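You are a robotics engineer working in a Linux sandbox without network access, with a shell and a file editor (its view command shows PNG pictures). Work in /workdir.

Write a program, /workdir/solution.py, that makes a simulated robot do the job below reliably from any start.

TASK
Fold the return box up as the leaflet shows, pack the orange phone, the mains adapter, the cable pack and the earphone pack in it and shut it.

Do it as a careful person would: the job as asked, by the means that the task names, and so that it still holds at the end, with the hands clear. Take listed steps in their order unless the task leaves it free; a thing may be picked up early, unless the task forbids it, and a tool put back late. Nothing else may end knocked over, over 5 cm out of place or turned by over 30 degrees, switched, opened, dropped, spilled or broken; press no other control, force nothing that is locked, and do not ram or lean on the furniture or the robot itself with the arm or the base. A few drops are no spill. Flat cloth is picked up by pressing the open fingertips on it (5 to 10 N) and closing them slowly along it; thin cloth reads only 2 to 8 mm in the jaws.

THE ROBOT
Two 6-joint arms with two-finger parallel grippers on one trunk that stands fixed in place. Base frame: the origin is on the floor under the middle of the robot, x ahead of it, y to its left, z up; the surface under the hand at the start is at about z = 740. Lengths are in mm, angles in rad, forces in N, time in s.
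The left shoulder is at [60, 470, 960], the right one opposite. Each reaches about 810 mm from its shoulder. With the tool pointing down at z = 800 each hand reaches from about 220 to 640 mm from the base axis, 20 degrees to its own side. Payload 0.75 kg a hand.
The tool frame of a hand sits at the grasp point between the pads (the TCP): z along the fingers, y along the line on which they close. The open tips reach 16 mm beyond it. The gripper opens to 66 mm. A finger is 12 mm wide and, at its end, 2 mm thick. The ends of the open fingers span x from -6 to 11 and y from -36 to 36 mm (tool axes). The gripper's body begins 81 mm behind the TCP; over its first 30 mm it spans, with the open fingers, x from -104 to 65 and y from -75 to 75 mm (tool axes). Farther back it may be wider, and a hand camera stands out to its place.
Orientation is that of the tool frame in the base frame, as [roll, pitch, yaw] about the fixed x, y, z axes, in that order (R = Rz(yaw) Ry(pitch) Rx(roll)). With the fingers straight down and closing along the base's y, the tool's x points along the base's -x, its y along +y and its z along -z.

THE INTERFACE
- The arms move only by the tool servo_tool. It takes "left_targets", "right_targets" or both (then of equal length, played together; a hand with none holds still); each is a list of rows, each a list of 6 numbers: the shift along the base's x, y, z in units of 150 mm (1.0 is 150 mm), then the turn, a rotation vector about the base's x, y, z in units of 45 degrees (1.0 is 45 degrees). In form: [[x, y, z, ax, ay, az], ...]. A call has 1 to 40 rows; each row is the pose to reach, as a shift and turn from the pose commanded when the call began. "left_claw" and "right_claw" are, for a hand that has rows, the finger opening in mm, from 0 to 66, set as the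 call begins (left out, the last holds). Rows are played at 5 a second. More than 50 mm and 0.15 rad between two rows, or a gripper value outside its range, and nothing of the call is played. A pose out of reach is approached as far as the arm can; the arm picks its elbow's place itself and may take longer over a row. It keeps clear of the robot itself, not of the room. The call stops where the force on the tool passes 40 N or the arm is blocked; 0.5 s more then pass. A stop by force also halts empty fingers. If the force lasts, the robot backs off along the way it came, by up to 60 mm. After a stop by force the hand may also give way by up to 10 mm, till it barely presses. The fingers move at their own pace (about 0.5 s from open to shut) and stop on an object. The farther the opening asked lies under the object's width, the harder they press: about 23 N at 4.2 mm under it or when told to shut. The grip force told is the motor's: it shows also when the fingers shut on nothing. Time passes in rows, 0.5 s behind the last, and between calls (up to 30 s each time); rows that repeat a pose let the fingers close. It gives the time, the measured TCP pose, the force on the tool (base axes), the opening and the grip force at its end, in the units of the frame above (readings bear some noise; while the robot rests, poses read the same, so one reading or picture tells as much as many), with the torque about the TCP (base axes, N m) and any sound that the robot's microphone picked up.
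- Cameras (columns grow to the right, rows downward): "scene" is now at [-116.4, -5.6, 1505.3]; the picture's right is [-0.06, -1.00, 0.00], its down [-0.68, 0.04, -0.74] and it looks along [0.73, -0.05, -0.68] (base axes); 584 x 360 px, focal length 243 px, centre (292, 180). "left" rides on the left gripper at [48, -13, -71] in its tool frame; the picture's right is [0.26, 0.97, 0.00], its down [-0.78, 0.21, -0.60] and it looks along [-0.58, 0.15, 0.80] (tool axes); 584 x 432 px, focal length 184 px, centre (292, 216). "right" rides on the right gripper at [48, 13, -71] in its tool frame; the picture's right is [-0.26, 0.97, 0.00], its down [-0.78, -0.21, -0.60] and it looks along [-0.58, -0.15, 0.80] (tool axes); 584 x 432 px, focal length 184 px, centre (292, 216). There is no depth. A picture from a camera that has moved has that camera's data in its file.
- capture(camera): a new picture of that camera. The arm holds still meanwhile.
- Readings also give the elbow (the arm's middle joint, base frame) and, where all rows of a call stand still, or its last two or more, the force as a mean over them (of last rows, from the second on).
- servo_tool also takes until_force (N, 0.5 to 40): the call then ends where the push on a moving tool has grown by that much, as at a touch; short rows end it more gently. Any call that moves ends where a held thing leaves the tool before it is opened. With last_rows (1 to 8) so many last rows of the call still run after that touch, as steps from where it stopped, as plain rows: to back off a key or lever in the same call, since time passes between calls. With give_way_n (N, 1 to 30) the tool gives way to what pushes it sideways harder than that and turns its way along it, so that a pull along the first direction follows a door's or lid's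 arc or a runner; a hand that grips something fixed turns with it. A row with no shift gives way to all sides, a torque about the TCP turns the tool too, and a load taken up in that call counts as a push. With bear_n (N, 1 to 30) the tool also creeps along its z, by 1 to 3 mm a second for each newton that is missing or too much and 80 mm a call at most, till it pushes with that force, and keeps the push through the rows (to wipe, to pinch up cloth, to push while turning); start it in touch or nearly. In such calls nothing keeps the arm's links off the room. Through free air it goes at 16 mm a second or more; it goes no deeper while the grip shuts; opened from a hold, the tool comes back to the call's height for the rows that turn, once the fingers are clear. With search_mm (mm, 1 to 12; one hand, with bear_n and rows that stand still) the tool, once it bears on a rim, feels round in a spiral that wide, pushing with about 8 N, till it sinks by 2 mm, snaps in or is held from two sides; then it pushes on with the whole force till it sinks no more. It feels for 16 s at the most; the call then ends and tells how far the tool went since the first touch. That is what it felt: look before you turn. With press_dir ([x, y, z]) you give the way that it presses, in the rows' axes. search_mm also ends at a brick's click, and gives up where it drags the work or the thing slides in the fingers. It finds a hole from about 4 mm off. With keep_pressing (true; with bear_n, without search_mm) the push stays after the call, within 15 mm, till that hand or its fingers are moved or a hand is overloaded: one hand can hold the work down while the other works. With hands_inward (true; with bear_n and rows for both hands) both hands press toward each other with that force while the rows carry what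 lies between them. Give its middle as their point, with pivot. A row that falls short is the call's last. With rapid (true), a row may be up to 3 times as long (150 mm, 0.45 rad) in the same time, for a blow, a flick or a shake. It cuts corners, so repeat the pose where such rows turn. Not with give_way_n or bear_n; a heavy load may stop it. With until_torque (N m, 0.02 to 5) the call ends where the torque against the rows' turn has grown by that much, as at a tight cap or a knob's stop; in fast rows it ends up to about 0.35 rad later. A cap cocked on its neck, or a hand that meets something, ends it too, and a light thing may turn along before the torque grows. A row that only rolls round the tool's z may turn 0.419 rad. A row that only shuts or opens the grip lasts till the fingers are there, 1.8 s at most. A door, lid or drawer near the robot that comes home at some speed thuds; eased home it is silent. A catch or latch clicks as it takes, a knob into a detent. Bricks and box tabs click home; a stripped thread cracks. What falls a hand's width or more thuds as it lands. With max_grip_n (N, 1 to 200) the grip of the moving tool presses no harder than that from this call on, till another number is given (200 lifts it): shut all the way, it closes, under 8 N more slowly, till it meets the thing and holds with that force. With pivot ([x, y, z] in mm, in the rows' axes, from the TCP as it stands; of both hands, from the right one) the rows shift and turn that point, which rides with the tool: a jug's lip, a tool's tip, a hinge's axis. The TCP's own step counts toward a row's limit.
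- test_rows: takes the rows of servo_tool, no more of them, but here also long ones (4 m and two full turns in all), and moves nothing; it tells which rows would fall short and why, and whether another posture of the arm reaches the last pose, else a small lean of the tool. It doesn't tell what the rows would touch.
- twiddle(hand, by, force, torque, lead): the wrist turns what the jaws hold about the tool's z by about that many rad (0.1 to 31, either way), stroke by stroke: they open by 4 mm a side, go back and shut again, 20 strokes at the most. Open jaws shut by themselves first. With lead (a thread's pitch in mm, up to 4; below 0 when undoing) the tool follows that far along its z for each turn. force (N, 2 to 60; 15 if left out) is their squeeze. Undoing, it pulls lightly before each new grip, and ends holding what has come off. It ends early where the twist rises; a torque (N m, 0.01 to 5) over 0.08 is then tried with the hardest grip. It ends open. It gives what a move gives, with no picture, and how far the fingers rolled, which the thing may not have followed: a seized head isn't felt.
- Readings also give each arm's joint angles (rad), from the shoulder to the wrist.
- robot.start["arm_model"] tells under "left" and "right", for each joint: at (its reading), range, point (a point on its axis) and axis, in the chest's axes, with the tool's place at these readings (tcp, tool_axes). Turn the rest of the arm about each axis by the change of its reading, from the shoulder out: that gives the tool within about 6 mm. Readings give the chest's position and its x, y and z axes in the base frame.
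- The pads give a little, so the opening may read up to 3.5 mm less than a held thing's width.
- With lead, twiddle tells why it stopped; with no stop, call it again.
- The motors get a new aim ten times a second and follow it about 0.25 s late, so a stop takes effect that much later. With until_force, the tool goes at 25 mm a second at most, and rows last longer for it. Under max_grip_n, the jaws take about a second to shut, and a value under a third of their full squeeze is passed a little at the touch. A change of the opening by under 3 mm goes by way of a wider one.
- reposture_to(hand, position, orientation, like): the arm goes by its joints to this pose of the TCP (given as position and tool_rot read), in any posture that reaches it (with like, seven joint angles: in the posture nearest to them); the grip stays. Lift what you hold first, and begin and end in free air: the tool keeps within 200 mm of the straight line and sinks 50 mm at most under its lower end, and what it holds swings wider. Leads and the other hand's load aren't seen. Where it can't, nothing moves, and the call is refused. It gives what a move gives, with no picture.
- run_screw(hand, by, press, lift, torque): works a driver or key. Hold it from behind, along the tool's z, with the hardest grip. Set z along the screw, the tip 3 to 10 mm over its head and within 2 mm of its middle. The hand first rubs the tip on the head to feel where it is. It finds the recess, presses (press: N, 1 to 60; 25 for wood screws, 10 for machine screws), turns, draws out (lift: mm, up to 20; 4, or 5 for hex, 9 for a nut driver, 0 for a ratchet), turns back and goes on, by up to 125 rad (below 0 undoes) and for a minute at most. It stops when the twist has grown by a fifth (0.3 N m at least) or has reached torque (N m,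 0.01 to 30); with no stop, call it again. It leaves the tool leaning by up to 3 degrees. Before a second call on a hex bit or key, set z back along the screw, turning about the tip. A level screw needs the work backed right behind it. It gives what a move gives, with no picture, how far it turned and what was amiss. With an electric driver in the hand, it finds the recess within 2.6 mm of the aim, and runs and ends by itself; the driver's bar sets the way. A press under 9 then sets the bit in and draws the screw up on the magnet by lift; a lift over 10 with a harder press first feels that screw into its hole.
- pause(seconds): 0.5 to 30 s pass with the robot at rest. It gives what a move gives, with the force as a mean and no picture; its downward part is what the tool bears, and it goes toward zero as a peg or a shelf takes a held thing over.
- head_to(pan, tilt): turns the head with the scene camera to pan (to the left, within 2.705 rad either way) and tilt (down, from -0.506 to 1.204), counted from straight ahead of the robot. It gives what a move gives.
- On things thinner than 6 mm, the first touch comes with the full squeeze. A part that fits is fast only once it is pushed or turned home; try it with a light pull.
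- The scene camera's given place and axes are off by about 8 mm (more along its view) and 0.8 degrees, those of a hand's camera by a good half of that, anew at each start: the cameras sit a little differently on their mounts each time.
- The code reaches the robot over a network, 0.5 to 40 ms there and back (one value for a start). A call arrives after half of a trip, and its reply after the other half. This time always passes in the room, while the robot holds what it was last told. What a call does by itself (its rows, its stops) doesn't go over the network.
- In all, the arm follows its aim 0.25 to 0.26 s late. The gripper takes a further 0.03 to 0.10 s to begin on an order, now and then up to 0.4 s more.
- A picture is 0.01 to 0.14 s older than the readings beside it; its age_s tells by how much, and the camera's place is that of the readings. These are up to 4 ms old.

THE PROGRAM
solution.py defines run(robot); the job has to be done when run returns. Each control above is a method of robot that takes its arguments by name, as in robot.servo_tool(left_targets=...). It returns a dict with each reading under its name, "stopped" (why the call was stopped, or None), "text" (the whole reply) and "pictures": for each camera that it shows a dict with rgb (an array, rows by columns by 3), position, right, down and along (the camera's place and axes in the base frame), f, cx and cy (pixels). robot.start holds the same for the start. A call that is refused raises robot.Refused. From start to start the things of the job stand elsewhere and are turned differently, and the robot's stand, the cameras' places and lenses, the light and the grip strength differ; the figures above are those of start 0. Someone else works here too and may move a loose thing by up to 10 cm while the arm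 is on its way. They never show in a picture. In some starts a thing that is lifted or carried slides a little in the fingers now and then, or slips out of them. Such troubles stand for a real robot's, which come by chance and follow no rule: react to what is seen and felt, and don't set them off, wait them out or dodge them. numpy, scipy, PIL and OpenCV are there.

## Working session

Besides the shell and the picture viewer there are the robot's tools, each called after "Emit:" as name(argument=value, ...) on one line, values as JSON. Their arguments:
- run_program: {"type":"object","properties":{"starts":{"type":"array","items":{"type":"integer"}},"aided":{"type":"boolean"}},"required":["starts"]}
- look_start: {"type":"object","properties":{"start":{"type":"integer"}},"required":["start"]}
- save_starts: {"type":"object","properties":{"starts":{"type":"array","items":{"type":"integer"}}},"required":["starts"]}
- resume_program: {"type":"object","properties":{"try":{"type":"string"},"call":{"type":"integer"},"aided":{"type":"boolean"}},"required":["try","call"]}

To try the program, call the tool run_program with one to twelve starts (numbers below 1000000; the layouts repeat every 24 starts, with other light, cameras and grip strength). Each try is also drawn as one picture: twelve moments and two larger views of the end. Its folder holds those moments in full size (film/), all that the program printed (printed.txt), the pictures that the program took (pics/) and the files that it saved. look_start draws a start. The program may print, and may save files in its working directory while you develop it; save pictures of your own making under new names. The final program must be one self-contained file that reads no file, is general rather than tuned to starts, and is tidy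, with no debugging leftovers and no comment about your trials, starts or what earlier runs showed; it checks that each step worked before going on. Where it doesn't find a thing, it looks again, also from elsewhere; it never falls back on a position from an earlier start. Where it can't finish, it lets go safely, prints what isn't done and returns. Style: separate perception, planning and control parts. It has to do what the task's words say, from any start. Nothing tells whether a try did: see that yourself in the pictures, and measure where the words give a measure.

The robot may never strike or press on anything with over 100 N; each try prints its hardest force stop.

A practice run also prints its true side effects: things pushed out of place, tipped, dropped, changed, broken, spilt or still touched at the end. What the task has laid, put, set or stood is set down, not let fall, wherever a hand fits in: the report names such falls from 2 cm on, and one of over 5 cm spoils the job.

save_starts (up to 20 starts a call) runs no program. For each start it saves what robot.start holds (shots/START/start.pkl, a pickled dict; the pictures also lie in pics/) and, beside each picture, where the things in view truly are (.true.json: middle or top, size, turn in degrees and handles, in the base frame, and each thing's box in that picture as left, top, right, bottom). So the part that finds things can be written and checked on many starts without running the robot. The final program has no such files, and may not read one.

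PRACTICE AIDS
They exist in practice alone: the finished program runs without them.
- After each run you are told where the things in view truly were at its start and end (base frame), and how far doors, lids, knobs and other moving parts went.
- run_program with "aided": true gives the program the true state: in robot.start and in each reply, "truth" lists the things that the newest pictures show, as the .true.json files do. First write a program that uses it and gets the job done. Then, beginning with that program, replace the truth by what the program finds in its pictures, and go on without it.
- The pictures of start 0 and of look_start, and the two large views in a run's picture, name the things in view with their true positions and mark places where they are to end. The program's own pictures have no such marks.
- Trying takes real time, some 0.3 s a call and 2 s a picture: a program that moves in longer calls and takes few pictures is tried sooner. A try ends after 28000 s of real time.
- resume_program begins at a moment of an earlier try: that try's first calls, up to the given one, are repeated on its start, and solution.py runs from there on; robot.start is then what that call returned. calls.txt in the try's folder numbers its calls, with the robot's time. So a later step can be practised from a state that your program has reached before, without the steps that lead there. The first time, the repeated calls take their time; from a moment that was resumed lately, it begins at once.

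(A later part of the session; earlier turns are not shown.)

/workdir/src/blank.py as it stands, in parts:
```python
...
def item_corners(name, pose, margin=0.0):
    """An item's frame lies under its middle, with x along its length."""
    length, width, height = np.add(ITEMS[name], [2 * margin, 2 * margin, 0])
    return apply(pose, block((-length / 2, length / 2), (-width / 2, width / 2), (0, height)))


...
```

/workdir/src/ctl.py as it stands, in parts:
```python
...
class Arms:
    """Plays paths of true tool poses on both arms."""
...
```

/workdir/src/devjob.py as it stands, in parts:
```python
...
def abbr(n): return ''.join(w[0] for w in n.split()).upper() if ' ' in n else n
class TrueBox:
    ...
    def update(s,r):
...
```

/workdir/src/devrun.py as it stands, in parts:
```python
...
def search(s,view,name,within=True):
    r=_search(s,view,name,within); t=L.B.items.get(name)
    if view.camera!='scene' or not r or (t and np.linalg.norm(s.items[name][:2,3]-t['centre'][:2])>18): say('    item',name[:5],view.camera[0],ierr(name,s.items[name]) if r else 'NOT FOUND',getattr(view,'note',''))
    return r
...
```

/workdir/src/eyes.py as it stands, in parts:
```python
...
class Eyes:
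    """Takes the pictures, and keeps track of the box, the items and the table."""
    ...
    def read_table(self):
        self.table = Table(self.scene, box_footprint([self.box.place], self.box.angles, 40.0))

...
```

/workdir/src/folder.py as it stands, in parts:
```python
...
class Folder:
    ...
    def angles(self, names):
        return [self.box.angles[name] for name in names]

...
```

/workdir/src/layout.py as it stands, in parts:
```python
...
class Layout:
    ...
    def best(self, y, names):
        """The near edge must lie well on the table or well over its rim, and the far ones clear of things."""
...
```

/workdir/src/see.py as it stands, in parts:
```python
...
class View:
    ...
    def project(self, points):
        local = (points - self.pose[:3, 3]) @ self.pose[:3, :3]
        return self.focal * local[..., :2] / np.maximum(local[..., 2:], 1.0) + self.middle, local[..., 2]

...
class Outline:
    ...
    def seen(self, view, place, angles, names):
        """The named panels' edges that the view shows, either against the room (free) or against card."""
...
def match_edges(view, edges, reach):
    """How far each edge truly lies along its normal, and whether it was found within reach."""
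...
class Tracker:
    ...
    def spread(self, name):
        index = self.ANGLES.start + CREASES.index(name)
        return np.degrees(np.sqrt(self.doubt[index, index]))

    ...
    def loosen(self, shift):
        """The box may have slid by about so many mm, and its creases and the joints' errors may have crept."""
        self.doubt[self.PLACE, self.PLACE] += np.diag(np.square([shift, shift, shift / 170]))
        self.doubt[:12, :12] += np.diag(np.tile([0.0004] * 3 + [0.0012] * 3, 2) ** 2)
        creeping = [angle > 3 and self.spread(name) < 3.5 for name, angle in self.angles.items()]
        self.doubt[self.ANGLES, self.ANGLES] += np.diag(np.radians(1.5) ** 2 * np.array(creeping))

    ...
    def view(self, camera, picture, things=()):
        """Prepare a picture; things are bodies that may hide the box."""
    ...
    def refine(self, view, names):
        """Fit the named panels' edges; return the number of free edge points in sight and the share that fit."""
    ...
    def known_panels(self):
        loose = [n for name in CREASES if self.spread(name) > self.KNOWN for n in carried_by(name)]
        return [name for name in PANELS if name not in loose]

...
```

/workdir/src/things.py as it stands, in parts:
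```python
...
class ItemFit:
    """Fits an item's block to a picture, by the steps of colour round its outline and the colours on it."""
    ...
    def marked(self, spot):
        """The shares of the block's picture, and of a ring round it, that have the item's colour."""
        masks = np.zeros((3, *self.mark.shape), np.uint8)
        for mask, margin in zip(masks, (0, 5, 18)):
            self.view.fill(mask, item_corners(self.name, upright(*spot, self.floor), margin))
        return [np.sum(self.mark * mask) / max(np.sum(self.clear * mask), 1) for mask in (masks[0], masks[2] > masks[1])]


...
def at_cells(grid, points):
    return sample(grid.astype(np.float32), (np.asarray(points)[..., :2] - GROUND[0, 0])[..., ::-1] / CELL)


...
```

```bash
cd /workdir && cat src/packer.py src/things.py dry.py src/opt.py src/devjob.py last.sh
```

```text
from hands import *

LOW_CARRY, OVER_WALL = 30.0, 60.0


class Packer:
    """Picks the items up and sets them down, and carries them no higher than it must."""

    def __init__(self, hands):
        self.hands, self.arms, self.eyes, self.box = hands, hands.arms, hands.eyes, hands.box

    def move(self, hand, poses, speed=30.0, **options):
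        starts = [self.arms[hand].goal] + poses
        self.arms.follow({hand: [p for a, b in zip(starts, poses) for p in line(a, b, speed)]}, **options)

    def in_box(self, name):
        return self.eyes.items[name][2, 3] > TABLE_Z + 1

    def pick(self, name, hand, choose):
        """Look at the item from above till it stays where it was seen, then take it. Return the grip."""
        arm, height = self.arms[hand], 85.0
        arm.contact = np.array([TIP_X, 0.0, TIP_Z])
        for _ in range(6):
            pose = self.eyes.items[name]
            grip = choose(name, pose, hand, arm.chain)
            if grip is None:
                raise Trouble(f"the {name} lies too far out")
            hover = within_reach(arm.chain, raised(grip.tool, height))
            self.move(hand, [hover], claws={hand: WIDE})
            if not self.eyes.see_item(hand, name):
                raise Trouble(f"the {name} is not where it was")
            stayed = np.linalg.norm(self.eyes.items[name][:2, 3] - pose[:2, 3]) < 14
            if stayed and height < 85:
                break
            height = 85.0 if not stayed else 58.0 if self.in_box(name) else 38.0
        grip = choose(name, self.eyes.items[name], hand, arm.chain) or grip
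        opening = min(WIDE, grip.width + (10 if self.in_box(name) else 20))
        self.move(hand, [raised(grip.tool, height - 8)], 10.0, claws={hand: opening})
        self.move(hand, [grip.tool], 8.0, touch=[hand])
        if arm.pose()[2, 3] > grip.tool[2, 3] + 7:
            raise Trouble(f"a finger came down on the {name}")
        self.arms.follow({hand: []}, {hand: 0.0}, touch=[hand], rest=3)
        if abs(arm.opening - grip.width + 1) > 5:
            raise Trouble(f"the {name} is not in the grip")
        self.arms.carrying = True
        self.eyes.items.pop(name)
        return grip

    def holds(self, grip):
        return self.arms[grip.hand].opening > grip.width - 8

    def carry(self, grip, poses, speed=22.0):
        """Take the item through these poses; if the hand is stopped on the way, set it down where it is."""
        chain = self.arms[grip.hand].chain
        try:
            self.move(grip.hand, [within_reach(chain, grip.tool_for(pose)) for pose in poses], speed)
        except Trouble:
            self.arms.follow({grip.hand: []}, touch=[grip.hand], rest=3)
            if self.holds(grip):
                self.arms.touch_down([grip.hand], 90.0)
            raise
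        if not self.holds(grip):
            raise Trouble(f"the {grip.name} slipped out")

    def regauge(self, grip):
        """The item may have slid between the fingers."""
        tool = self.arms[grip.hand].pose()
        held = tool @ grip.in_hand
        seen = self.eyes.see_held(grip.hand, grip.name, upright(*held[:2, 3], heading(held[:3, 0]), held[2, 3]))
        if seen is not None:
            grip.in_hand = grip.in_hand @ frame(None, (np.clip(apply(inverse(held), seen[:3, 3])[0], -20, 20), 0, 0))

    def put(self, grip, pose):
        hand, arm = grip.hand, self.arms[grip.hand]
        self.carry(grip, [raised(pose, 10.0)], 12.0)
        self.arms.carrying = False
        self.move(hand, [raised(grip.tool_for(pose), -0.5)], 4.0, touch=[hand])
        self.arms.follow({hand: []}, {hand: arm.opening + 8}, touch=[hand], rest=2)
        self.eyes.items[grip.name] = pose
        self.move(hand, [within_reach(arm.chain, raised(arm.goal, 60.0))], 14.0)

    def set_aside(self, name, keep_clear):
        """Move an item to the nearest free place outside these ground cells."""
        hand, table = nearer_hand(self.eyes.items[name]), self.eyes.table
        bare = table.bare | (footprint(item_corners(name, self.eyes.items[name]), 20.0) & (clearance(table.top) > 6))
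        for other, pose in self.eyes.items.items():
            bare &= ~footprint(item_corners(other, pose), 8.0) | (other == name)
        grip = self.pick(name, hand, any_grip)
        lift = OVER_WALL if grip.item[2, 3] > TABLE_Z + 1 else LOW_CARRY
        spot = free_spot(grip, bare & ~keep_clear, bare | box_footprint([self.box.place], {}, 20.0), self.arms[hand].chain)
        spot = grip.item if spot is None else spot
        self.carry(grip, [raised(grip.item, lift), raised(spot, lift)])
        self.put(grip, spot)

    def pack(self, name, hand):
        grip = self.pick(name, hand, packing_grip)
        slot = slot_pose(name, self.box.place, hand)
        if grip.item[2, 3] > TABLE_Z + 1:
            way = [raised(grip.item, LOW_CARRY)]
        else:
            gate = gate_pose(name, self.box.place, hand)
            way = [raised(grip.item, LOW_CARRY), raised(gate, LOW_CARRY), raised(gate, OVER_WALL)]
        self.carry(grip, way + [raised(slot, OVER_WALL - 15 * (len(way) == 1))])
        self.regauge(grip)
        slot = slot_pose(name, self.box.place, hand)
        self.carry(grip, [raised(slot, 40.0)], 12.0)
        self.put(grip, slot)
from see import *

CELL = 4.0
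GROUND = np.stack(np.meshgrid(np.arange(170, 820, CELL), np.arange(-620, 620, CELL), indexing="ij"), -1)


def from_above(view, image, height=TABLE_Z):
    """An image as it lies on the ground grid at this height; zero where the view does not reach."""
    pixels, depth = view.project(np.dstack([GROUND, np.full(GROUND.shape[:2], height)]))
    return sample(image.astype(np.float32), pixels) * view.shows(pixels, depth)


def local_light(view, size):
    """How much lighter each pixel is than its surroundings, which are some times size (pixels) wide."""
    light = np.where(view.robot, view.table_light, view.light).astype(np.float32)
    small = cv2.resize(light, None, fx=min(5 / size, 1.0), fy=min(5 / size, 1.0), interpolation=cv2.INTER_AREA)
    around = cv2.medianBlur((small * 40).round().astype(np.uint8), 13).astype(np.float32) / 40
    return view.light - cv2.resize(around, light.shape[::-1])


def item_colours(view, name, size):
    """How much each pixel has the colour that marks this item, and how much any of its colours."""
    red, green, light = view.tint[..., 0], view.tint[..., 1], local_light(view, size)
    dark = ramp(light, -0.25, -0.55)
    white = ramp(light, 0.04, 0.18) * ramp(np.abs(red), 0.3, 0.2)
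    mark, other = {
        "orange phone": (ramp(red, 0.55, 0.75) * ramp(green - 0.6 * red, 0.03, -0.05), dark),
        "mains adapter": (dark * ramp(np.abs(view.tint).max(2), 0.26, 0.16), 0.0),
        "cable pack": (ramp(np.minimum(green - red / 2, green - red), 0.07, 0.2), white),
        "earphone pack": (ramp(np.minimum(red / 2 - green, -green), 0.07, 0.22), white),
    }[name]
    return (mark * ~view.robot).astype(np.float32), np.maximum(mark, other).astype(np.float32)


class ItemFit:
    """Fits an item's block to a picture, by the steps of colour round its outline and the colours on it."""

    def __init__(self, view, name, floor, distance):
        self.view, self.name, self.size, self.floor = view, name, np.array(ITEMS[name]), floor
        self.mark, self.body = item_colours(view, name, self.size[0] * view.focal / distance)
        self.colours = np.dstack([view.light, 1.5 * view.tint]).astype(np.float32)
        self.clear = (~view.robot).astype(np.float32)
        self.corners = np.array([(1, -1), (1, 1), (-1, 1), (-1, -1)]) * self.size[:2] / 2

    def rims(self, spots):
        """Pixels on the outline for each spot (x, y, yaw), and their outward normals."""
        cos, sin = np.cos(spots[:, 2:]), np.sin(spots[:, 2:])
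        x, y = self.corners.T
        first = np.stack([spots[:, :1] + cos * x - sin * y, spots[:, 1:2] + sin * x + cos * y], -1)
        second = np.roll(first, -1, 1)
        facing = np.sum((second - first)[..., ::-1] * [1, -1] * (self.view.pose[:2, 3] - first), -1) > 0
        height = self.floor + np.where(facing, 0.0, self.size[2])[..., None]
        a, b = (self.view.project(np.concatenate([p, height], -1))[0] for p in (first, second))
        normal = (b - a)[..., ::-1] * [-1, 1] / (np.linalg.norm(b - a, axis=-1, keepdims=True) + 1e-9)
        return a[:, :, None] + (b - a)[:, :, None] * np.linspace(0.14, 0.86, 7)[:, None], normal[:, :, None]

    def scores(self, spots, width):
        pixels, normal = self.rims(spots)
        inner, outer = pixels - width * normal, pixels + width * normal
        step = np.linalg.norm(sample(self.colours, inner) - sample(self.colours, outer), axis=-1)
        body = sample(self.body, inner - normal) - sample(self.body, outer + normal)
        seen = sample(self.clear, outer) * sample(self.clear, inner) * self.view.shows(pixels, np.inf)
        return np.mean(seen * (step / (step + 0.25) + 0.6 * body) + (1 - seen) * 0.25, axis=(1, 2))

    def best(self, centre, span):
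        """The best spot within span of centre, and its score."""
        scale = self.view.focal / self.view.project(np.r_[centre, self.floor])[1]
        step = max(span / 7, 3.0)
        shifts = np.arange(-span, span + 1, step)
        spots = block(centre[0] + shifts, centre[1] + shifts, np.arange(0, np.pi, 0.13))
        scores = self.scores(spots, max(1.0, 0.7 * step * scale))
        found = []
        for _ in range(3):
            spot, size = spots[scores.argmax()], np.array([step, step, 0.13])
            scores[np.abs(np.sin(spots[:, 2] - spot[2])) < 0.45] = -1
            for _ in range(5):
                size /= 2
                tries = spot + block(*[np.arange(-2, 3)] * 3) * size
                near = self.scores(tries, max(0.9, size[0] * scale))
                spot = tries[near.argmax()]
            found.append((near.max(), spot))
        return max(found, key=lambda pair: pair[0])

    def marked(self, spot):
        """The shares of the block's picture, and of a ring round it, that have the item's colour."""
        masks = np.zeros((3, *self.mark.shape), np.uint8)
        for mask, margin in zip(masks, (0, 5, 18)):
            self.view.fill(mask, item_corners(self.name, upright(*spot, self.floor), margin))
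        return [np.sum(self.mark * mask) / max(np.sum(self.clear * mask), 1) for mask in (masks[0], masks[2] > masks[1])]


def find_item(view, name, allowed, floor=TABLE_Z):
    """The item's pose, if the view shows it in the allowed part of the ground grid."""
    length, _, height = ITEMS[name]
    fit = ItemFit(view, name, floor, np.linalg.norm(np.r_[GROUND[allowed].mean(0), floor] - view.pose[:3, 3]))
    marks = from_above(view, fit.mark, floor + height / 2)
    blobs = cv2.GaussianBlur(marks, (0, 0), 0.25 * length / CELL) - cv2.GaussianBlur(marks, (0, 0), 0.7 * length / CELL)
    blobs *= allowed
    found = []
    while len(found) < 5 and blobs.max() > 0.03:
        centre = GROUND[np.unravel_index(blobs.argmax(), blobs.shape)]
        blobs[np.linalg.norm(GROUND - centre, axis=2) < length] = 0
        score, spot = fit.best(centre, 21.0)
        inside, around = fit.marked(spot)
        if inside > (0.55 if name == "mains adapter" else 0.12):
            found.append((score - 0.8 * around, spot))
    view.note = [round(float(s), 2) for s, _ in found]  # dev
    score, spot = max(found, key=lambda pair: pair[0], default=(0.0, None))
    return upright(*spot, floor) if score > (0.7 if view.camera in HANDS else 0.95) else None


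def footprint(points, margin=0.0):
    """The ground cells within margin of the points' convex outline."""
    mask = np.zeros(GROUND.shape[:2], np.uint8)
    cells = (np.asarray(points)[:, :2] - GROUND[0, 0])[:, ::-1] / CELL
    cv2.fillConvexPoly(mask, cv2.convexHull((cells * 8).round().astype(np.int32)), 1, shift=3)
    return clearance(mask == 0) <= margin if margin else mask > 0


def clearance(free):
    """For each ground cell, the distance to the nearest one that is not free."""
    return cv2.distanceTransform(free.astype(np.uint8), cv2.DIST_L2, 5) * CELL


def at_cells(grid, points):
    return sample(grid.astype(np.float32), (np.asarray(points)[..., :2] - GROUND[0, 0])[..., ::-1] / CELL)


def box_footprint(places, angles, margin):
    """The ground cells within margin of the box at any of these places."""
    covered = np.any([footprint(box_corners(place, angles, name)) for place in places for name in PANELS], 0)
    return clearance(~covered) <= margin


class Table:
    """What a scene view shows of the table round the box: its top, its bare parts and its front edge."""

    def __init__(self, view, beside):
        light = cv2.GaussianBlur(view.light, (0, 0), 0.8)
        rough = np.hypot(cv2.Sobel(light, cv2.CV_32F, 1, 0), cv2.Sobel(light, cv2.CV_32F, 0, 1)) / 8
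        tint = np.abs(cv2.GaussianBlur(view.tint, (0, 0), 1.2)).max(2)
        plain = (rough < 0.025) & (tint < 0.06) & (np.abs(light - view.table_light + 0.16) < 0.38) & ~view.robot
        plain = (from_above(view, plain) > 0.5) & (GROUND[..., 0] > PLATFORM_X)
        plain = cv2.morphologyEx(plain.astype(np.uint8), cv2.MORPH_OPEN, np.ones((3, 3), np.uint8))
        _, labels = cv2.connectedComponents(plain, connectivity=4)
        joined = np.isin(labels, np.flatnonzero(np.bincount(labels[beside & (plain > 0)], minlength=1) > 25))
        self.edge = self.front_edge(view, joined)
        right = np.percentile(GROUND[joined][:, 1], 0.3) - 4
        self.top = (GROUND[..., 0] > self.edge) & (GROUND[..., 1] > right) & (GROUND[..., 1] < 540)
        self.bare = self.top & (plain > 0) & (joined | (GROUND[..., 0] < 540))

    @staticmethod
    def front_edge(view, bare):
        lit = from_above(view, view.light - view.table_light + 0.45) > 0
        top = (lit & (clearance(~bare) < 16) & (from_above(view, view.card) < 0.2))[:40, np.abs(GROUND[0, :, 1]) < 380]
        firsts = GROUND[top.argmax(0)[top.any(0)], 0, 0]
        common = firsts[(np.abs(firsts[:, None] - firsts) <= CELL).sum(1).argmax()]
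        return float(firsts[np.abs(firsts - common) <= CELL].mean() - CELL / 2)
import sys,pickle,runpy,os,json; sys.path.insert(0,'/workdir/src')
from job import *; import ctl, traceback, job as J
from clash import hand_gap
np.set_printoptions(precision=2,suppress=True,linewidth=200)
def where(): return '>'.join([f.name for f in traceback.extract_stack() if f.filename.endswith(('folder.py','packer.py','hands.py'))])
class Fake:
    class Refused(Exception): pass
    def __init__(s,start):
        s.start=start; s.r=dict(start); s.arm={h:ctl.Arm(start,h) for h in HANDS}; s.n=0; s.w=None
        s.cmd={h:s.arm[h].told for h in HANDS}; s.q={h:s.arm[h].q for h in HANDS}; s.lo={h:[] for h in HANDS}; s.warn={}
    def note(s,kind,v):
        k=(kind,where()); s.warn[k]=min(s.warn.get(k,1e9),v)
    def servo_tool(s,**k):
        s.n+=1; r=dict(s.r); r['stopped']=None; r['heard']='click'
        n=len(k.get('left_targets',k.get('right_targets')))
        for i in sorted(set(list(range(0,n,2))+[n-1])):
            T=[displaced(s.cmd[h],np.array(k[h+'_targets'][i])*ctl.ROW_UNITS) if h+'_targets' in k else s.cmd[h] for h in HANDS]
            w=[k.get(h+'_claw',r[h+'_gripper_width']) for h in HANDS]
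            if np.linalg.norm(T[0][:3,3]-T[1][:3,3])<300 and (g:=hand_gap(T[0],w[0],T[1],w[1]))<25: s.note('gap',g)
            for h,P in zip(HANDS,T):
                c=s.arm[h].chain
                if h+'_targets' not in k: continue
                if c.spare_reach(P)<8: s.note('reach '+h,c.spare_reach(P))
                if c.wrist_bend(P)<.2: s.note('bend '+h,c.wrist_bend(P))
        for h in HANDS:
            if h+'_targets' not in k: continue
            c0=s.cmd[h]; a=s.arm[h]; rows=k[h+'_targets']; assert 1<=len(rows)<=40
            for row in rows:
                s.cmd[h]=displaced(c0,np.array(row)*ctl.ROW_UNITS); s.q[h],_=a.chain.solve(s.cmd[h],s.q[h]); s.lo[h].append(s.q[h])
            q=s.q[h]+a.weight_torques(s.q[h])[0]*np.array([0,2.9,1.5,10,10,0])*1e-3
            P=a.chain.forward(q)[0]; r[h+'_position']=list(P[:3,3]); r[h+'_tool_rot']=list(Rotation.from_matrix(P[:3,:3]).as_euler('xyz')); r[h+'_joint angles']=list(np.insert(q,2,0)); r[h+'_contact_force']=[0,0,23]
            if h+'_claw' in k:
                wh=where(); r[h+'_gripper_width']=k[h+'_claw'] or (9 if 'grip_wall' in wh or 'lock_front' in wh else s.w if 'pick' in wh else 36 if 'prise' in wh else 0)
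        s.r=r; return r
    def capture(s,camera): return s.start
    def pause(s,seconds): return s.r
    def head_to(s,**k): return s.r
def dry(n):
    st=pickle.load(open(f'/workdir/shots/{n}/start.pkl','rb')); f=Fake(st); job=Job(f); e=job.eyes; T={}
    for c in('scene','left','right'): T.update({t['name']:t for t in json.load(open(f'/workdir/shots/{n}/pics/000_{c}.true.json'))['things']})
    e.find_blank(); e.read_table()
    e.items={k:upright(*t['centre'][:2],np.radians(t['yaw']+90*(t['size'][1]>t['size'][0])),TABLE_Z) for k,t in T.items() if k in ITEMS}
    def known(*a):
        for k in CREASES: e.box.expect(k,e.box.angles[k],1.)
        return True
    def see(hand,name): f.w=ITEMS[name][1]; return True
    e.find_blank=e.look=e.find_box=known; e.see_item=see; e.see_held=lambda *a:None; job.find_loose_items=lambda:None
    ex=e.box.expect; e.box.expect=lambda k,a,s: ex(k,a*(1.6 if 'prise' in where() else 1)+(18 if where().endswith('shut') and s>10 else 0),s)
    put=job.packer.put
    def p(g,pose):
        if pose[2,3]<741: print('  aside',g.name,g.item[:2,3].round(),'->',pose[:2,3].round(),'lean',np.degrees(np.arccos(-g.tool[2,2])).round())
        put(g,pose)
    job.packer.put=p
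    try:
        for s in (job.STAGES if len(sys.argv)<5 else ('get_ready','make_room')): getattr(job,s)()
    except Unfinished as x: print('UNFINISHED',x)
    print(n,f.n,'calls edge',round(job.layout.edge),'home',job.layout.home[0,3],'lid',job.layout.lid[0,3],'q5',[np.abs(np.array(f.lo[h])[:,5]).max().round(2) for h in HANDS])
    for k,v in f.warn.items(): print('    ',*k,round(v,2))
for n in sys.argv[1:]: dry(n)
from clash import *
from ctl import Arm
import pickle, itertools
from scipy.spatial import cKDTree
ST=pickle.load(open('/workdir/shots/0/start.pkl','rb')); CH={h:Chain(ST,h) for h in HANDS}
def spot(x,y,yaw=0,sign=1): return frame(rot(UP*np.radians(-yaw*sign))@np.diag([-1.,-sign,1]),[x,sign*y,741.5])
def ik(h,T):
    c=CH[h]; q=c.zero.copy(); T0=c.forward(q)[0]; s=difference(T,T0)
    for k in range(1,7): q,m=c.solve(displaced(T0,s*k/6),q)
    return q,m
def reach(h,T):
    """mm left before the arm is stretched, |q4|"""
    c=CH[h]; w=apply(T@inverse(c.tool),c.points[4]); L=np.linalg.norm(c.points[2]-c.points[1])+np.linalg.norm(c.points[4]-c.points[2])
    q,m=ik(h,T); return round(L-np.linalg.norm(w-[60,470*(1 if h=='left' else -1),c.points[1][2]])), round(q[4],2), m<1
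def cloud(s,h,place,top=16):
    T=s.pose(place,h)[0]; return apply(inverse(place)@T,np.r_[BODY,fingers(s.opening,top)])
def gap(hold,hh,rows,wh,place):
    tree=cKDTree(cloud(hold,hh,place)); return round(min(tree.query(cloud(r,wh,place))[0].min() for r in rows))
def pgap(s,h,place,angles,top=-4): 
    return panel_gap(cloud(s,h,place,top),angles)
def work(edge,top=131,ramp=RAMP): return [edge.stance([0],gap=5),edge.stance([30],opening=5),edge.stance([20],gap=14).but(15*UP)]+edge.sweep([[15],[top]],ramp)[::4]+edge.sweep([[15],[top]],ramp)[-1:]
BOXED={'near side':90,'far side':90,'near front ear':90,'far front ear':90,'near back ear':80,'far back ear':80,'front wall':90,'wall top':90,'inner wall':90}
def search(rows,wh,P,angles,xs,ys,n=4,leans=(0,20,30,38,44),opening=WIDE):
    hh=HANDS[wh=='left']; tree=cKDTree(np.vstack([cloud(r,wh,P) for r in rows])); out=[]
    for x,y,l,kind in itertools.product(xs,ys,leans,range(4)):
        H=Stance((x,y,1.5),[(0,l),(0,-l),(l,0),(-l,0)][kind],EY if kind<2 else EX,opening=opening,lowest=True)
        g=round(tree.query(cloud(H,hh,P))[0].min())
        if g<12: continue
        p=pgap(H,hh,P,angles,-10)
        if p[0]<6: continue
        r=reach(hh,H.pose(P,hh)[0])
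        if r[0]>25 and r[2] and abs(r[1])>.25: out.append((min(g,40)+2*min(p[0],15)+min(r[0],50)/3,x,y,tuple(H.lean.tolist()),'YYXX'[kind],g,p,r[0],float(r[1])))
    for o in sorted(out,reverse=True)[:n]: print('   ',*o[1:])
from dev import *
from hands import *
import os,glob,time
NAMES={'front wall':'front wall','wall top':'wall top','inner wall':'inner wall','back wall':'back wall','lid':'lid','lid flap':'flap'}
for a,b in (('side','side'),('front ear','front ear'),('back ear','back ear'),('lid wing','wing')):
    NAMES['right '+a]='near '+b; NAMES['left '+a]='far '+b
def abbr(n): return ''.join(w[0] for w in n.split()).upper() if ' ' in n else n
class TrueBox:
    def __init__(s): s.angles={n:0. for n in PANELS if n!='base'}; s.place=None; s.items={}; s.seen=[]
    def update(s,r):
        T=truth(r); b=T.get('return box')
        for n,t in T.items():
            if 'size' in t and 'centre' in t and n!='return box': s.items[n]=t
        if not b: return
        flip=abs(b['yaw'])<90
        def nm(n):
            n=NAMES[n]
            return n.replace('near','@').replace('far','near').replace('@','far') if flip else n
        parts={nm(n[11:]):t for n,t in T.items() if 'now' in t and n[11:] in NAMES}; s.seen=list(parts)
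        for n,t in parts.items(): s.angles[n]=t['now']
        F=folded(s.angles); yaw=np.radians(b['yaw']); M=np.diag([-1. if flip else 1,1,1])
        P=[np.zeros(3)]+[apply(F[PANELS[n].parent],PANELS[n].hinge) for n in parts if PANELS[n].parent in list(parts)+['base'] and 'ear' not in n and 'wing' not in n]
        Q=[b['centre']]+[t['pivot'] for n,t in parts.items() if PANELS[n].parent in list(parts)+['base'] and 'ear' not in n and 'wing' not in n]
        P=(np.array(P)@M)[:,:2]; Q=np.array(Q)[:,:2]; p,q=P-P.mean(0),Q-Q.mean(0)
        yaw=np.arctan2((p[:,0]*q[:,1]-p[:,1]*q[:,0]).sum()+3000*np.sin(yaw),(p*q).sum()+3000*np.cos(yaw)); R=rot([0,0,yaw])
        s.place=frame(R@M,[*(Q.mean(0)-R[:2,:2]@P.mean(0)),741.5]); s.yaw=np.degrees(yaw)%360; s.tilt=b['tilt']; s.z=b['centre'][2]
    def __str__(s): return f"[{s.place[0,3]:.0f} {s.place[1,3]:.0f} {s.yaw:.1f}"+(f" t{s.tilt} z{s.z:.0f}" if s.tilt else '')+"] "+' '.join(f'{abbr(n)}{v:.0f}'+('' if n in s.seen else '?') for n,v in s.angles.items() if abs(v)>.6)
def staged(Job,stages):
    def run(robot):
        rec=Rec(robot); first=0; base=0
        if os.path.exists('/workdir/from.txt'):
            r,name=open('/workdir/from.txt').read().split()
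            job,base=pickle.load(open(glob.glob('/workdir/runs/'+r+'*')[0]+f'/{name}.snap','rb')); job.__class__=Job; job.robot=job.arms.robot=rec; job.hands.__dict__={**Hands(job.arms,job.box).__dict__,**job.hands.__dict__}; first=stages.index(name)+1
        else: job=Job(rec)
        try:
            for name in stages[first:]:
                getattr(job,name)(); say('==',name,'call',base+rec.n,'clock',job.arms.reply['clock'],'out',job.box)
                job.robot=job.arms.robot=None; pickle.dump((job,base+rec.n),open(f'{name}.snap','wb')); job.robot=job.arms.robot=rec
        except Exception:
            import traceback; say(traceback.format_exc(-4)); job.rep('failed')
        finally: rec.save(); robot.head_to(pan=2.0, tilt=-0.5)
    return run
#!/bin/bash
ls -d /workdir/runs/* | sort | tail -1
```

Emit:
run_program(starts=[0], aided=true)

```text
start 0: the program ran to its end; ended at 377 s after 255 calls; force stops 0; side effects: none; picture: runs/070_start0/film.png
truly, at the start (base frame, mm): return box middle [408.0, 26.0, 741.0], turned 165.0 degrees; orange phone middle [404.0, 377.0, 748.0], turned 114.0 degrees; return box inside top [408.0, 24.0, 743.0], turned 165.0 degrees; mains adapter middle [635.0, 276.0, 751.0], turned 11.0 degrees; cable pack middle [383.0, -351.0, 750.0], turned -24.0 degrees; earphone pack middle [629.0, -350.0, 749.0], turned 174.0 degrees; return box right front ear middle [314.0, 154.0, 741.0], turned to -0.0 degrees (shut 90.0, open 0.0); return box right side middle [288.0, 57.0, 741.0], turned to 0.0 degrees (shut 90.0, open 0.0); return box front wall middle [433.0, 122.0, 741.0], turned to -0.0 degrees (shut 90.0, open 0.0); return box wall top middle [440.0, 149.0, 741.0], turned to -0.0 degrees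 (shut 90.0, open 0.0); return box inner wall middle [447.0, 175.0, 741.0], turned to -0.0 degrees (shut 90.0, open 0.0); return box lid middle [359.0, -160.0, 741.0], turned to -0.0 degrees (shut 90.0, open 0.0); return box right lid wing middle [249.0, -134.0, 741.0], turned to 0.0 degrees (shut 90.0, open 0.0); return box lid flap middle [337.0, -246.0, 741.0], turned to 0.0 degrees (shut 90.0, open 0.0); return box right back ear middle [264.0, -38.0, 741.0], turned to 0.0 degrees (shut 90.0, open 0.0); return box back wall middle [383.0, -70.0, 741.0], turned to -0.0 degrees (shut 90.0, open 0.0)
truly, at the end (base frame, mm): return box middle [437.0, 3.0, 742.0], turned 176.0 degrees; return box inside top [437.0, 1.0, 743.0], turned 176.0 degrees; cable pack middle [334.0, -379.0, 750.0], turned -24.0 degrees; earphone pack middle [629.0, -350.0, 749.0], turned 174.0 degrees; return box lid flap middle [418.0, -277.0, 742.0], turned to 0.0 degrees (shut 90.0, open 0.0); return box right lid wing middle [311.0, -184.0, 742.0], turned to 0.2 degrees (shut 90.0, open 0.0); return box lid middle [424.0, -189.0, 742.0], turned to 0.0 degrees (shut 90.0, open 0.0); return box inner wall middle [448.0, 157.0, 742.0], turned to 0.0 degrees (shut 90.0, open 0.0); return box wall top middle [446.0, 130.0, 742.0], turned to 0.0 degrees (shut 90.0, open 0.0); return box right front ear middle [364.0, 88.0, 773.0], turned to 73.1 degrees (shut 90.0, open 0.0); return box right back ear middle [324.0, -87.0, 765.0], turned to -1.1 degrees (shut 90.0, open 0.0); return box back wall middle [431.0, -95.0, 741.0], turned to 0.0 degrees (shut 90.0, open 0.0); return box front wall middle [444.0, 102.0, 742.0], turned to -0.0 degrees (shut 90.0, open 0.0)
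truly, parts that move: return box right front ear turns from 90 (shut) to 0 (open) degrees: -0 at the start, -2.1 to 127.9 on the way, 73.1 at the end; return box right side turns from 90 (shut) to 0 (open) degrees: 0 at the start, 0 to 135.4 on the way, 73.4 at the end; return box front wall turns from 90 (shut) to 0 (open) degrees: -0 at the start, -0.4 to 0.3 on the way, -0 at the end; return box wall top turns from 90 (shut) to 0 (open) degrees: -0 at the start, -0 to 0.1 on the way, 0 at the end; return box inner wall turns from 90 (shut) to 0 (open) degrees: -0 at the start, -0 to -0 on the way, 0 at the end; return box lid turns from 90 (shut) to 0 (open) degrees: -0 at the start, -0.3 to 0.1 on the way, 0 at the end; return box right lid wing turns from 90 (shut) to 0 (open) degrees: 0 at the start, 0 to 0.2 on the way, 0.2 at the end; return box lid flap turns from 90 (shut) to 0 (open) degrees: 0 at the start, 0 to 0.1 on the way, 0 at the end
```

```bash
cd /workdir && cat $(./last.sh)/out.txt; ls $(./last.sh)
```

```text
  5l 120/0.97 e-6,-2,0.5 
  7l 112/0.83 e-6,-2,0.4 
  9l 110/0.82 e-5,-2,0.2 
  11l 142/0.93 e-5,-1,0.1 
  13l 96/0.95 e-5,-1,0.0 
  16r 100/0.95 e-5,-1,-0.1 
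  18r 114/0.95 e-5,-1,-0.0 
  20r 93/0.91 e-6,-3,-0.2 
  22r 119/0.92 e-7,-4,-0.2 
  24r 87/0.92 e-7,-4,-0.1 
  27s 183/0.96 e-6,-4,-0.0 
    item orang s NOT FOUND []
  28s 183/0.96 e-5,-4,-0.0 
edge 245 home 412.0 lid 398.0
== get_ready call 28 clock 42 [408 26 165.4] 
- make room for the blank @28
  30r 34/1.00 e-7,-4,-0.1 pick
    item cable r [383, -351, 750] t0 e-7,-2,-0 [1.24]
  32r 21/0.95 e-8,-3,-0.1 pick
    item cable r [383, -351, 750] t0 e-7,-2,0 [1.26]
  43s 183/0.96 e-7,-4,-0.0 
    item orang s NOT FOUND []
  44s 184/0.96 e-6,-4,-0.1 
    item orang s NOT FOUND []
  46s 183/0.96 e-6,-4,-0.1 
    item orang s NOT FOUND []
  48s 182/0.97 e-6,-3,-0.0 
== make_room call 48 clock 66 [408 26 165.4] 
- lay the blank straight @48
  51l 109/0.81 e-7,-3,-0.2 drag_blank
  65s 227/0.98 e-7,-2,0.0 
== place_blank call 65 clock 91 [426 -1 177.1] 
- fold up the near side @65
  78l 93/0.95 e-7,-3,0.1 lift_edge
  96l 83/0.94 e-7,-1,0.0 NS12:11 lift_edge
  103l 92/0.95 e-8,-2,0.0 NS78:78 fold_edge
  108s 260/0.98 e-6,-3,-0.1 
- fold up the far side @108
  124r 56/0.95 e-5,0,-0.3 lift_edge
  140r 55/0.96 e-4,0,-0.3 FS10:9 lift_edge
  147r 60/0.97 e-5,-2,-0.2 FS74:74 fold_edge
  152s 261/0.97 e-4,-1,-0.1 
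== fold_sides call 152 clock 227 [429 -7 176.8] NS78? NFE-1 NBE-1 FS74?
- fold in the front ears @152
  166l 51/0.96 e-5,-2,-0.3 swing_ears
  177l 80/0.97 e-6,-2,0.0 NS73:74 NFE73:74 swing_ears
  180l 48/0.50 FAIL e-6,-2,-0.1 swing_ears
  !! Trouble while trying to fold in the front ears: the box is not where it was
  188s 252/0.97 e-6,-1,-0.1 
- fold in the front ears @188
  202l 46/0.50 FAIL e-7,-3,0.1 swing_ears
  !! Trouble while trying to fold in the front ears: the box is not where it was
  210s 252/0.98 e-6,-1,-0.2 
- fold in the front ears @210
  224l 44/0.52 FAIL e-8,-3,0.1 swing_ears
  !! Trouble while trying to fold in the front ears: the box is not where it was
  232s 254/0.97 e-5,-1,-0.1 
- fold in the front ears @232
  246l 48/0.50 FAIL e-7,-3,-0.1 swing_ears
  !! Trouble while trying to fold in the front ears: the box is not where it was
  254s 254/0.97 e-5,-1,-0.2 
Traceback (most recent call last):
  File "/workdir/src/job.py", line 100, in fold_ears
    self.step("fold in the front ears", self.stands(front, 64), lambda: self.folder.fold_front_ears(self.short(front, 64)))
    ~~~~~~~~~^^^^^^^^^^^^^^^^^^^^^^^^^^^^^^^^^^^^^^^^^^^^^^^^^^^^^^^^^^^^^^^^^^^^^^^^^^^^^^^^^^^^^^^^^^^^^^^^^^^^^^^^^^^^^^
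  File "/workdir/src/devrun.py", line 48, in step
    return _step(s,task,done,w,*a,**k)
  File "/workdir/src/job.py", line 41, in step
    raise Unfinished(f"could not {task}")
job.Unfinished: could not fold in the front ears

END [437 3 176.0] NS73? NFE73 NBE-1 FS74? ora[  59. -371.    6.] mai[-179. -286.   10.] cab[ 76. 388.   8.] ear[-216.  339.    8.]
calls.txt
film
film.png
fold_sides.snap
get_ready.snap
log.pkl
make_room.snap
out.txt
pics
place_blank.snap
printed.txt
solution.py
```

```bash
cd /workdir && cat tcal.py; cat src/plot.py; cat > rp.py <<'EOF'
"""replay looks: rp.py RUN n [n ...]  -> v/a.png"""
import sys,pickle,glob; sys.path.insert(0,'/workdir/src')
from devjob import *
import devrun, eyes as E, ctl
from eyes import *
np.set_printoptions(precision=2,suppress=True,linewidth=200)
def load(run):
    d=sorted(glob.glob(f'/workdir/runs/{run}*'))[0]; return pickle.load(open(d+'/log.pkl','rb'))
class R: 
    def __init__(s,start): s.start=start
def setup(log,n):
    st,calls,looks=log; lk=[l for l in looks if l['n']==n][0]; sn=lk['snap']
    if 'pictures' not in st or 'left' not in st['pictures']: st=pickle.load(open('/workdir/shots/0/start.pkl','rb'))
    arms=ctl.Arms(R(st)); e=Eyes(R(st),arms); b=e.box
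    b.state,b.doubt,b.mirror,b.greys,b.finger_fits=sn['state'].copy(),sn['doubt'].copy(),sn['mirror'],dict(sn['greys']),dict(sn['fits']); e.items=dict(sn['items'])
    if 'mounts' in sn: b.mounts=sn['mounts']
    for h,(q,o,w,f) in sn['arms'].items(): a=arms[h]; a.q,a.offsets,a.opening,a.free=q,o,w,f
    p=dict(lk['pic']); p['rgb']=cv2.imdecode(p['rgb'],1)
    v=b.view(lk['camera'],p,[item_corners(k,P,2.) for k,P in e.items.items()]); v.raw=p['rgb']
    return e,v,lk
def overlay(b,v,k=2,names=None):
    im=cv2.resize(np.clip(v.raw*1.3,0,255).astype(np.uint8),None,fx=k,fy=k,interpolation=cv2.INTER_CUBIC)
    bl=cv2.resize(v.blind,None,fx=k,fy=k,interpolation=0)>0; im[bl]=im[bl]*0.7+np.array([0,0,50])
    ed=b.outline.seen(v,b.place,b.angles,names or b.known_panels())
    if len(ed.free):
        sh,found=match_edges(v,ed,1.5+2*ed.error)
        for p,f,ok in zip(ed.pixels,ed.free,found):
            cv2.circle(im,tuple(((p+.5)*k).round().astype(int).tolist()),2 if f else 1,((0,255,0) if ok else (255,0,0)) if f else ((0,255,255) if ok else (255,0,255)),-1)
    return im
def sheet(ims,name='/workdir/v/a.png',cols=2):
    h=max(i.shape[0] for i in ims); w=max(i.shape[1] for i in ims); cols=min(cols,len(ims))
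    out=np.zeros((h*((len(ims)+cols-1)//cols),w*cols,3),np.uint8)
    for k,i in enumerate(ims): out[k//cols*h:k//cols*h+i.shape[0],k%cols*w:k%cols*w+i.shape[1]]=i
    cv2.imwrite(name,out[...,::-1])
if __name__=='__main__':
    log=load(sys.argv[1]); ims=[]
    for n in map(int,sys.argv[2:]):
        e,v,lk=setup(log,n); b=e.box; b.note=None
        b.loosen(lk.get('shift',3.)); r=b.update(v); print(n,r,b.fit.count,round(b.fit.share,2),b.note,lk['true'])
        print('   ',{abbr(k):(round(a),round(b.spread(k))) for k,a in b.angles.items() if a>2 or b.spread(k)>3})
        if not r: b.refine(v,b.known_panels())
        ims.append(overlay(b,v,2 if len(sys.argv)<5 else 1.4))
    sheet(ims)
EOF
python rp.py 070 180 27
```

```text
import sys,pickle,glob,time; sys.path.insert(0,'src')
from devjob import *; from see import *; from plot import grid
def overlay(tr,view,tag='',crop=None):
    im=np.clip(view.rgb-6,0,255).astype('u1')[...,::-1].copy(); im[view.blind>0]=im[view.blind>0]//2+np.array([50,0,0],'u1')
    k=3 if view.camera=='scene' else 1
    im=cv2.resize(im,None,fx=k,fy=k,interpolation=cv2.INTER_CUBIC)
    e=tr.outline.seen(view,tr.place,tr.angles,list(PANELS))
    for p,f in zip(e.pixels,e.free): cv2.circle(im,tuple(np.round(((p+.5)*k-.5)*4).astype(int)),5,(0,255,0) if f else (255,0,255),-1,shift=2)
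    if k>1:
        c=(view.project(apply(tr.place,[0,50,0]))[0]*k).astype(int); x,y=np.clip(c[0]-292,0,im.shape[1]-584),np.clip(c[1]-216,0,im.shape[0]-432); im=im[y:y+432,x:x+584].copy()
    cv2.putText(im,tag,(5,22),0,.7,(0,255,255),2); return im
if __name__=='__main__':
  ims=[]
  for run in sys.argv[1:]:
    log=pickle.load(open(glob.glob(f'runs/{run}*')[0]+'/log.pkl','rb')); st=log[0][2]
    arms={h:Arm(st,h) for h in HANDS}; tr=Tracker(st,arms); B=TrueBox(); B.update(st); out=[]; t0=time.time()
    for i,(n,k,r) in enumerate(log[1:],1):
        if n=='servo_tool':
            for h in HANDS: arms[h].read(r)
        if n=='capture':
            c=k['camera']; v=tr.view(c,r['pictures'][c]); ok=tr.find_blank(v) if not out else tr.update(v)
            for h in HANDS: arms[h].offsets=tr.state[tr.JOINTS[h]].copy()
            out.append(f"{c[0]}{tr.fit.count}/{tr.fit.share:.2f}{'' if ok else '!'}"); ims.append(cv2.resize(overlay(tr,v,f'{i} {out[-1]}'),None,fx=.55,fy=.55,interpolation=cv2.INTER_AREA))
    d=difference(tr.place,B.place) if tr.mirror>0 else np.r_[tr.place[:3,3]-B.place[:3,3],0,0,np.cross(B.place[:3,1],tr.place[:3,1])[2]]
    print(run,*out,f'{time.time()-t0:.0f}s'); print('   box err',d[:2],np.degrees(d[5]).round(2),'L',np.degrees(tr.state[:6]),'R',np.degrees(tr.state[6:12]),'mounts',tr.state[12:15],tr.state[18:21],tr.state[24:27],tr.finger_fits)
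  grid(ims[:20],4)
import cv2, numpy as np
COL=[(200,60,0),(0,0,220),(0,150,0),(150,0,150),(0,140,200),(120,120,0),(80,80,80),(200,0,200)]
def panel(series,title='',w=420,h=200,dots=False):
    im=np.full((h,w,3),255,np.uint8)
    S=[(np.arange(len(s)),np.array(s,float)) if not isinstance(s,tuple) else (np.array(s[0],float),np.array(s[1],float)) for s in series]
    xs=np.concatenate([s[0] for s in S]); ys=np.concatenate([s[1] for s in S])
    x0,x1,y0,y1=np.nanmin(xs),np.nanmax(xs)+1e-9,np.nanmin(ys),np.nanmax(ys)+1e-9
    X=lambda x:int(40+(x-x0)/(x1-x0)*(w-50)); Y=lambda y:int(h-16-(y-y0)/(y1-y0)*(h-32))
    if y0<0<y1: cv2.line(im,(40,Y(0)),(w,Y(0)),(190,190,190),1)
    if x0<0<x1: cv2.line(im,(X(0),0),(X(0),h),(190,190,190),1)
    for (x,y),c in zip(S,COL*3):
        P=[(X(a),Y(b)) for a,b in zip(x,y) if np.isfinite(b)]
        if not dots: cv2.polylines(im,[np.array(P)],False,c,1,cv2.LINE_AA)
        for p in P: cv2.circle(im,p,2 if dots else 1,c,-1)
    t=lambda s,p:cv2.putText(im,s,p,0,0.38,(0,0,0),1,cv2.LINE_AA)
    t(title,(60,11)); t(f'{y1:.3g}',(0,20)); t(f'{y0:.3g}',(0,h-16)); t(f'{x0:.3g}',(40,h-2)); t(f'{x1:.3g}',(w-40,h-2))
    return im
def grid(ims,cols,name='/workdir/v/a.png'):
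    h=max(i.shape[0] for i in ims); w=max(i.shape[1] for i in ims)
    ims=[cv2.copyMakeBorder(i,0,h-i.shape[0],0,w-i.shape[1],cv2.BORDER_CONSTANT) for i in ims]
    while len(ims)%cols: ims.append(np.zeros_like(ims[0]))
    cv2.imwrite(name,np.vstack([np.hstack(ims[i:i+cols]) for i in range(0,len(ims),cols)]))
180 False 46 0.5 None [431 -5 176.7] NS73 NFE73? NBE-1 FS74
    {'NS': (74, 2), 'NFE': (74, 2), 'FS': (75, 2)}
27 True 183 0.96 None [408 26 165.4] 
    {}
```

View /workdir/v/a.png

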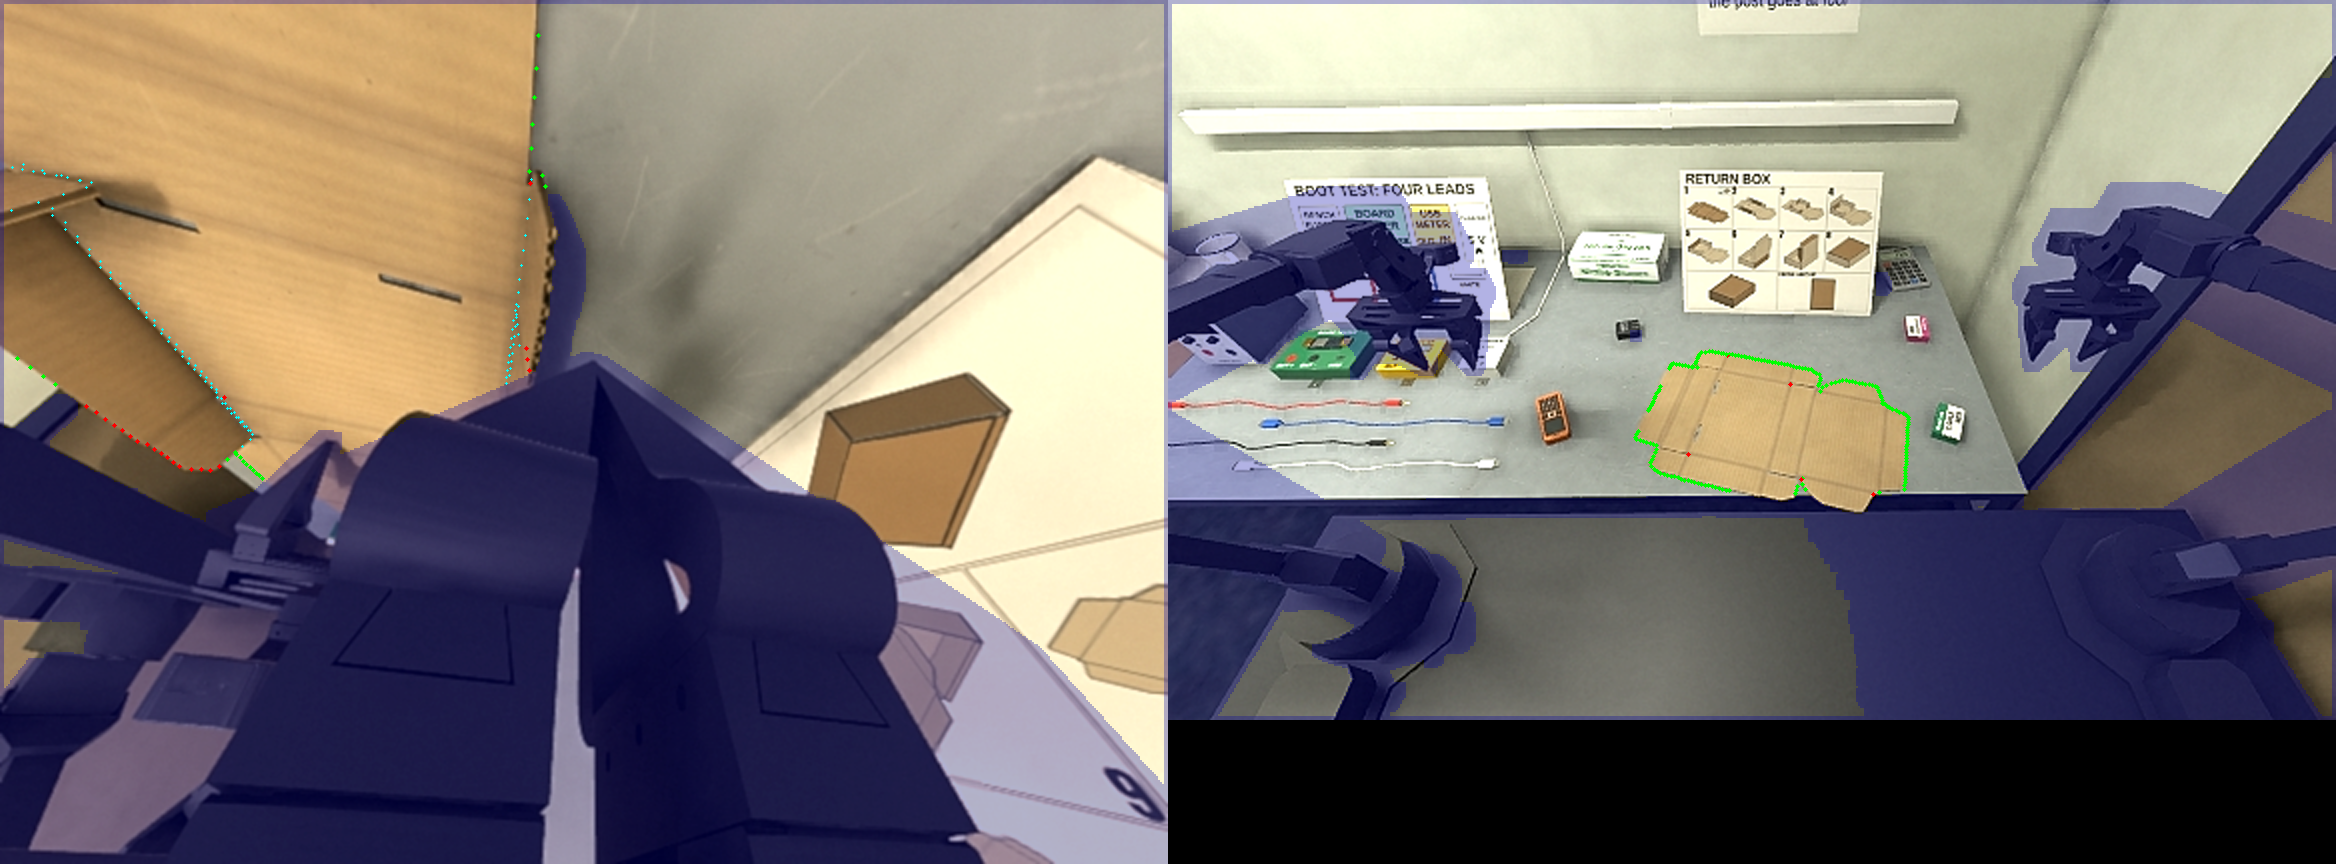

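```bash
cd /workdir && cat > t1.py <<'EOF'
from rp import *
log=load('070'); e,v,lk=setup(log,27); e.box.update(v); e.scene=v; e.read_table()
P=np.array([404-6,377-3,756.]); px=v.project(P[None])[0][0].round().astype(int); print(px)
w=v.tint[px[1]-14:px[1]+14:2,px[0]-10:px[0]+10:2]; print(w[...,0]); print(w[...,1]-.6*w[...,0])
print(e.search(v,'orange phone'),v.note)
fit=ItemFit(v,'orange phone',TABLE_Z,1000); s,spot=fit.best(P[:2],21); print(s,spot,fit.marked(spot)); print(at_cells(e.table.top,P[None]))
EOF
python t1.py
```

```text
[191 207]
[[-0.    0.    0.    0.    0.01  0.    0.01  0.01  0.    0.  ]
 [ 0.    0.    0.    0.02  0.06  0.13  0.22  0.2   0.04  0.  ]
 [ 0.    0.02  0.11  0.25  0.38  0.49  0.67  0.58  0.17  0.  ]
 [ 0.01  0.17  0.46  0.63  0.72  0.63  0.59  0.69  0.38  0.02]
 [ 0.01  0.27  0.73  0.52  0.37  0.33  0.42  0.76  0.6   0.08]
 [ 0.    0.25  0.6   0.43  0.36  0.36  0.44  0.76  0.68  0.16]
 [ 0.    0.16  0.54  0.65  0.48  0.4   0.39  0.71  0.67  0.31]
 [ 0.    0.09  0.52  0.67  0.47  0.4   0.36  0.54  0.65  0.53]
 [-0.    0.05  0.48  0.79  0.45  0.43  0.37  0.31  0.68  0.64]
 [ 0.01  0.03  0.37  0.66  0.36  0.11  0.05  0.07  0.57  0.63]
 [ 0.01  0.02  0.25  0.53  0.27  0.04  0.03  0.09  0.53  0.59]
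 [ 0.01  0.01  0.14  0.47  0.41  0.17  0.3   0.58  0.75  0.68]
 [ 0.01  0.    0.07  0.51  0.92  0.75  0.78  0.77  0.87  0.99]
 [ 0.    0.01  0.04  0.43  0.72  0.83  1.05  1.22  1.04  0.51]]
[[-0.   -0.    0.01 -0.   -0.   -0.   -0.   -0.01 -0.   -0.  ]
 [-0.   -0.    0.   -0.   -0.02 -0.03 -0.06 -0.05 -0.01 -0.  ]
 [-0.   -0.01 -0.03 -0.06 -0.09 -0.1  -0.12 -0.11 -0.05 -0.  ]
 [ 0.   -0.04 -0.1  -0.12 -0.11 -0.09 -0.09 -0.11 -0.08 -0.01]
 [-0.   -0.06 -0.12 -0.09 -0.06 -0.07 -0.07 -0.1  -0.11 -0.02]
 [-0.   -0.06 -0.11 -0.07 -0.07 -0.07 -0.06 -0.09 -0.11 -0.05]
 [-0.   -0.04 -0.11 -0.09 -0.07 -0.06 -0.06 -0.05 -0.12 -0.07]
 [-0.   -0.03 -0.11 -0.11 -0.08 -0.07 -0.08 -0.08 -0.12 -0.1 ]
 [ 0.   -0.02 -0.1  -0.11 -0.09 -0.06 -0.05 -0.03 -0.1  -0.12]
 [ 0.   -0.01 -0.08 -0.11 -0.04  0.01  0.02  0.02 -0.08 -0.12]
 [-0.   -0.01 -0.07 -0.11 -0.02  0.03  0.03  0.02 -0.07 -0.12]
 [-0.   -0.   -0.04 -0.11 -0.05  0.   -0.03 -0.08 -0.12 -0.13]
 [ 0.    0.   -0.02 -0.11 -0.12 -0.1  -0.12 -0.13 -0.13 -0.13]
 [ 0.    0.   -0.01 -0.09 -0.13 -0.13 -0.13 -0.12 -0.12 -0.1 ]]Traceback (most recent call last):
  File "/workdir/t1.py", line 5, in <module>
    print(e.search(v,'orange phone'),v.note)
          ~~~~~~~~^^^^^^^^^^^^^^^^^^
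  File "/workdir/src/devrun.py", line 41, in search
    r=_search(s,view,name,within); t=L.B.items.get(name)
                                     ^^^
AttributeError: 'NoneType' object has no attribute 'B'
```

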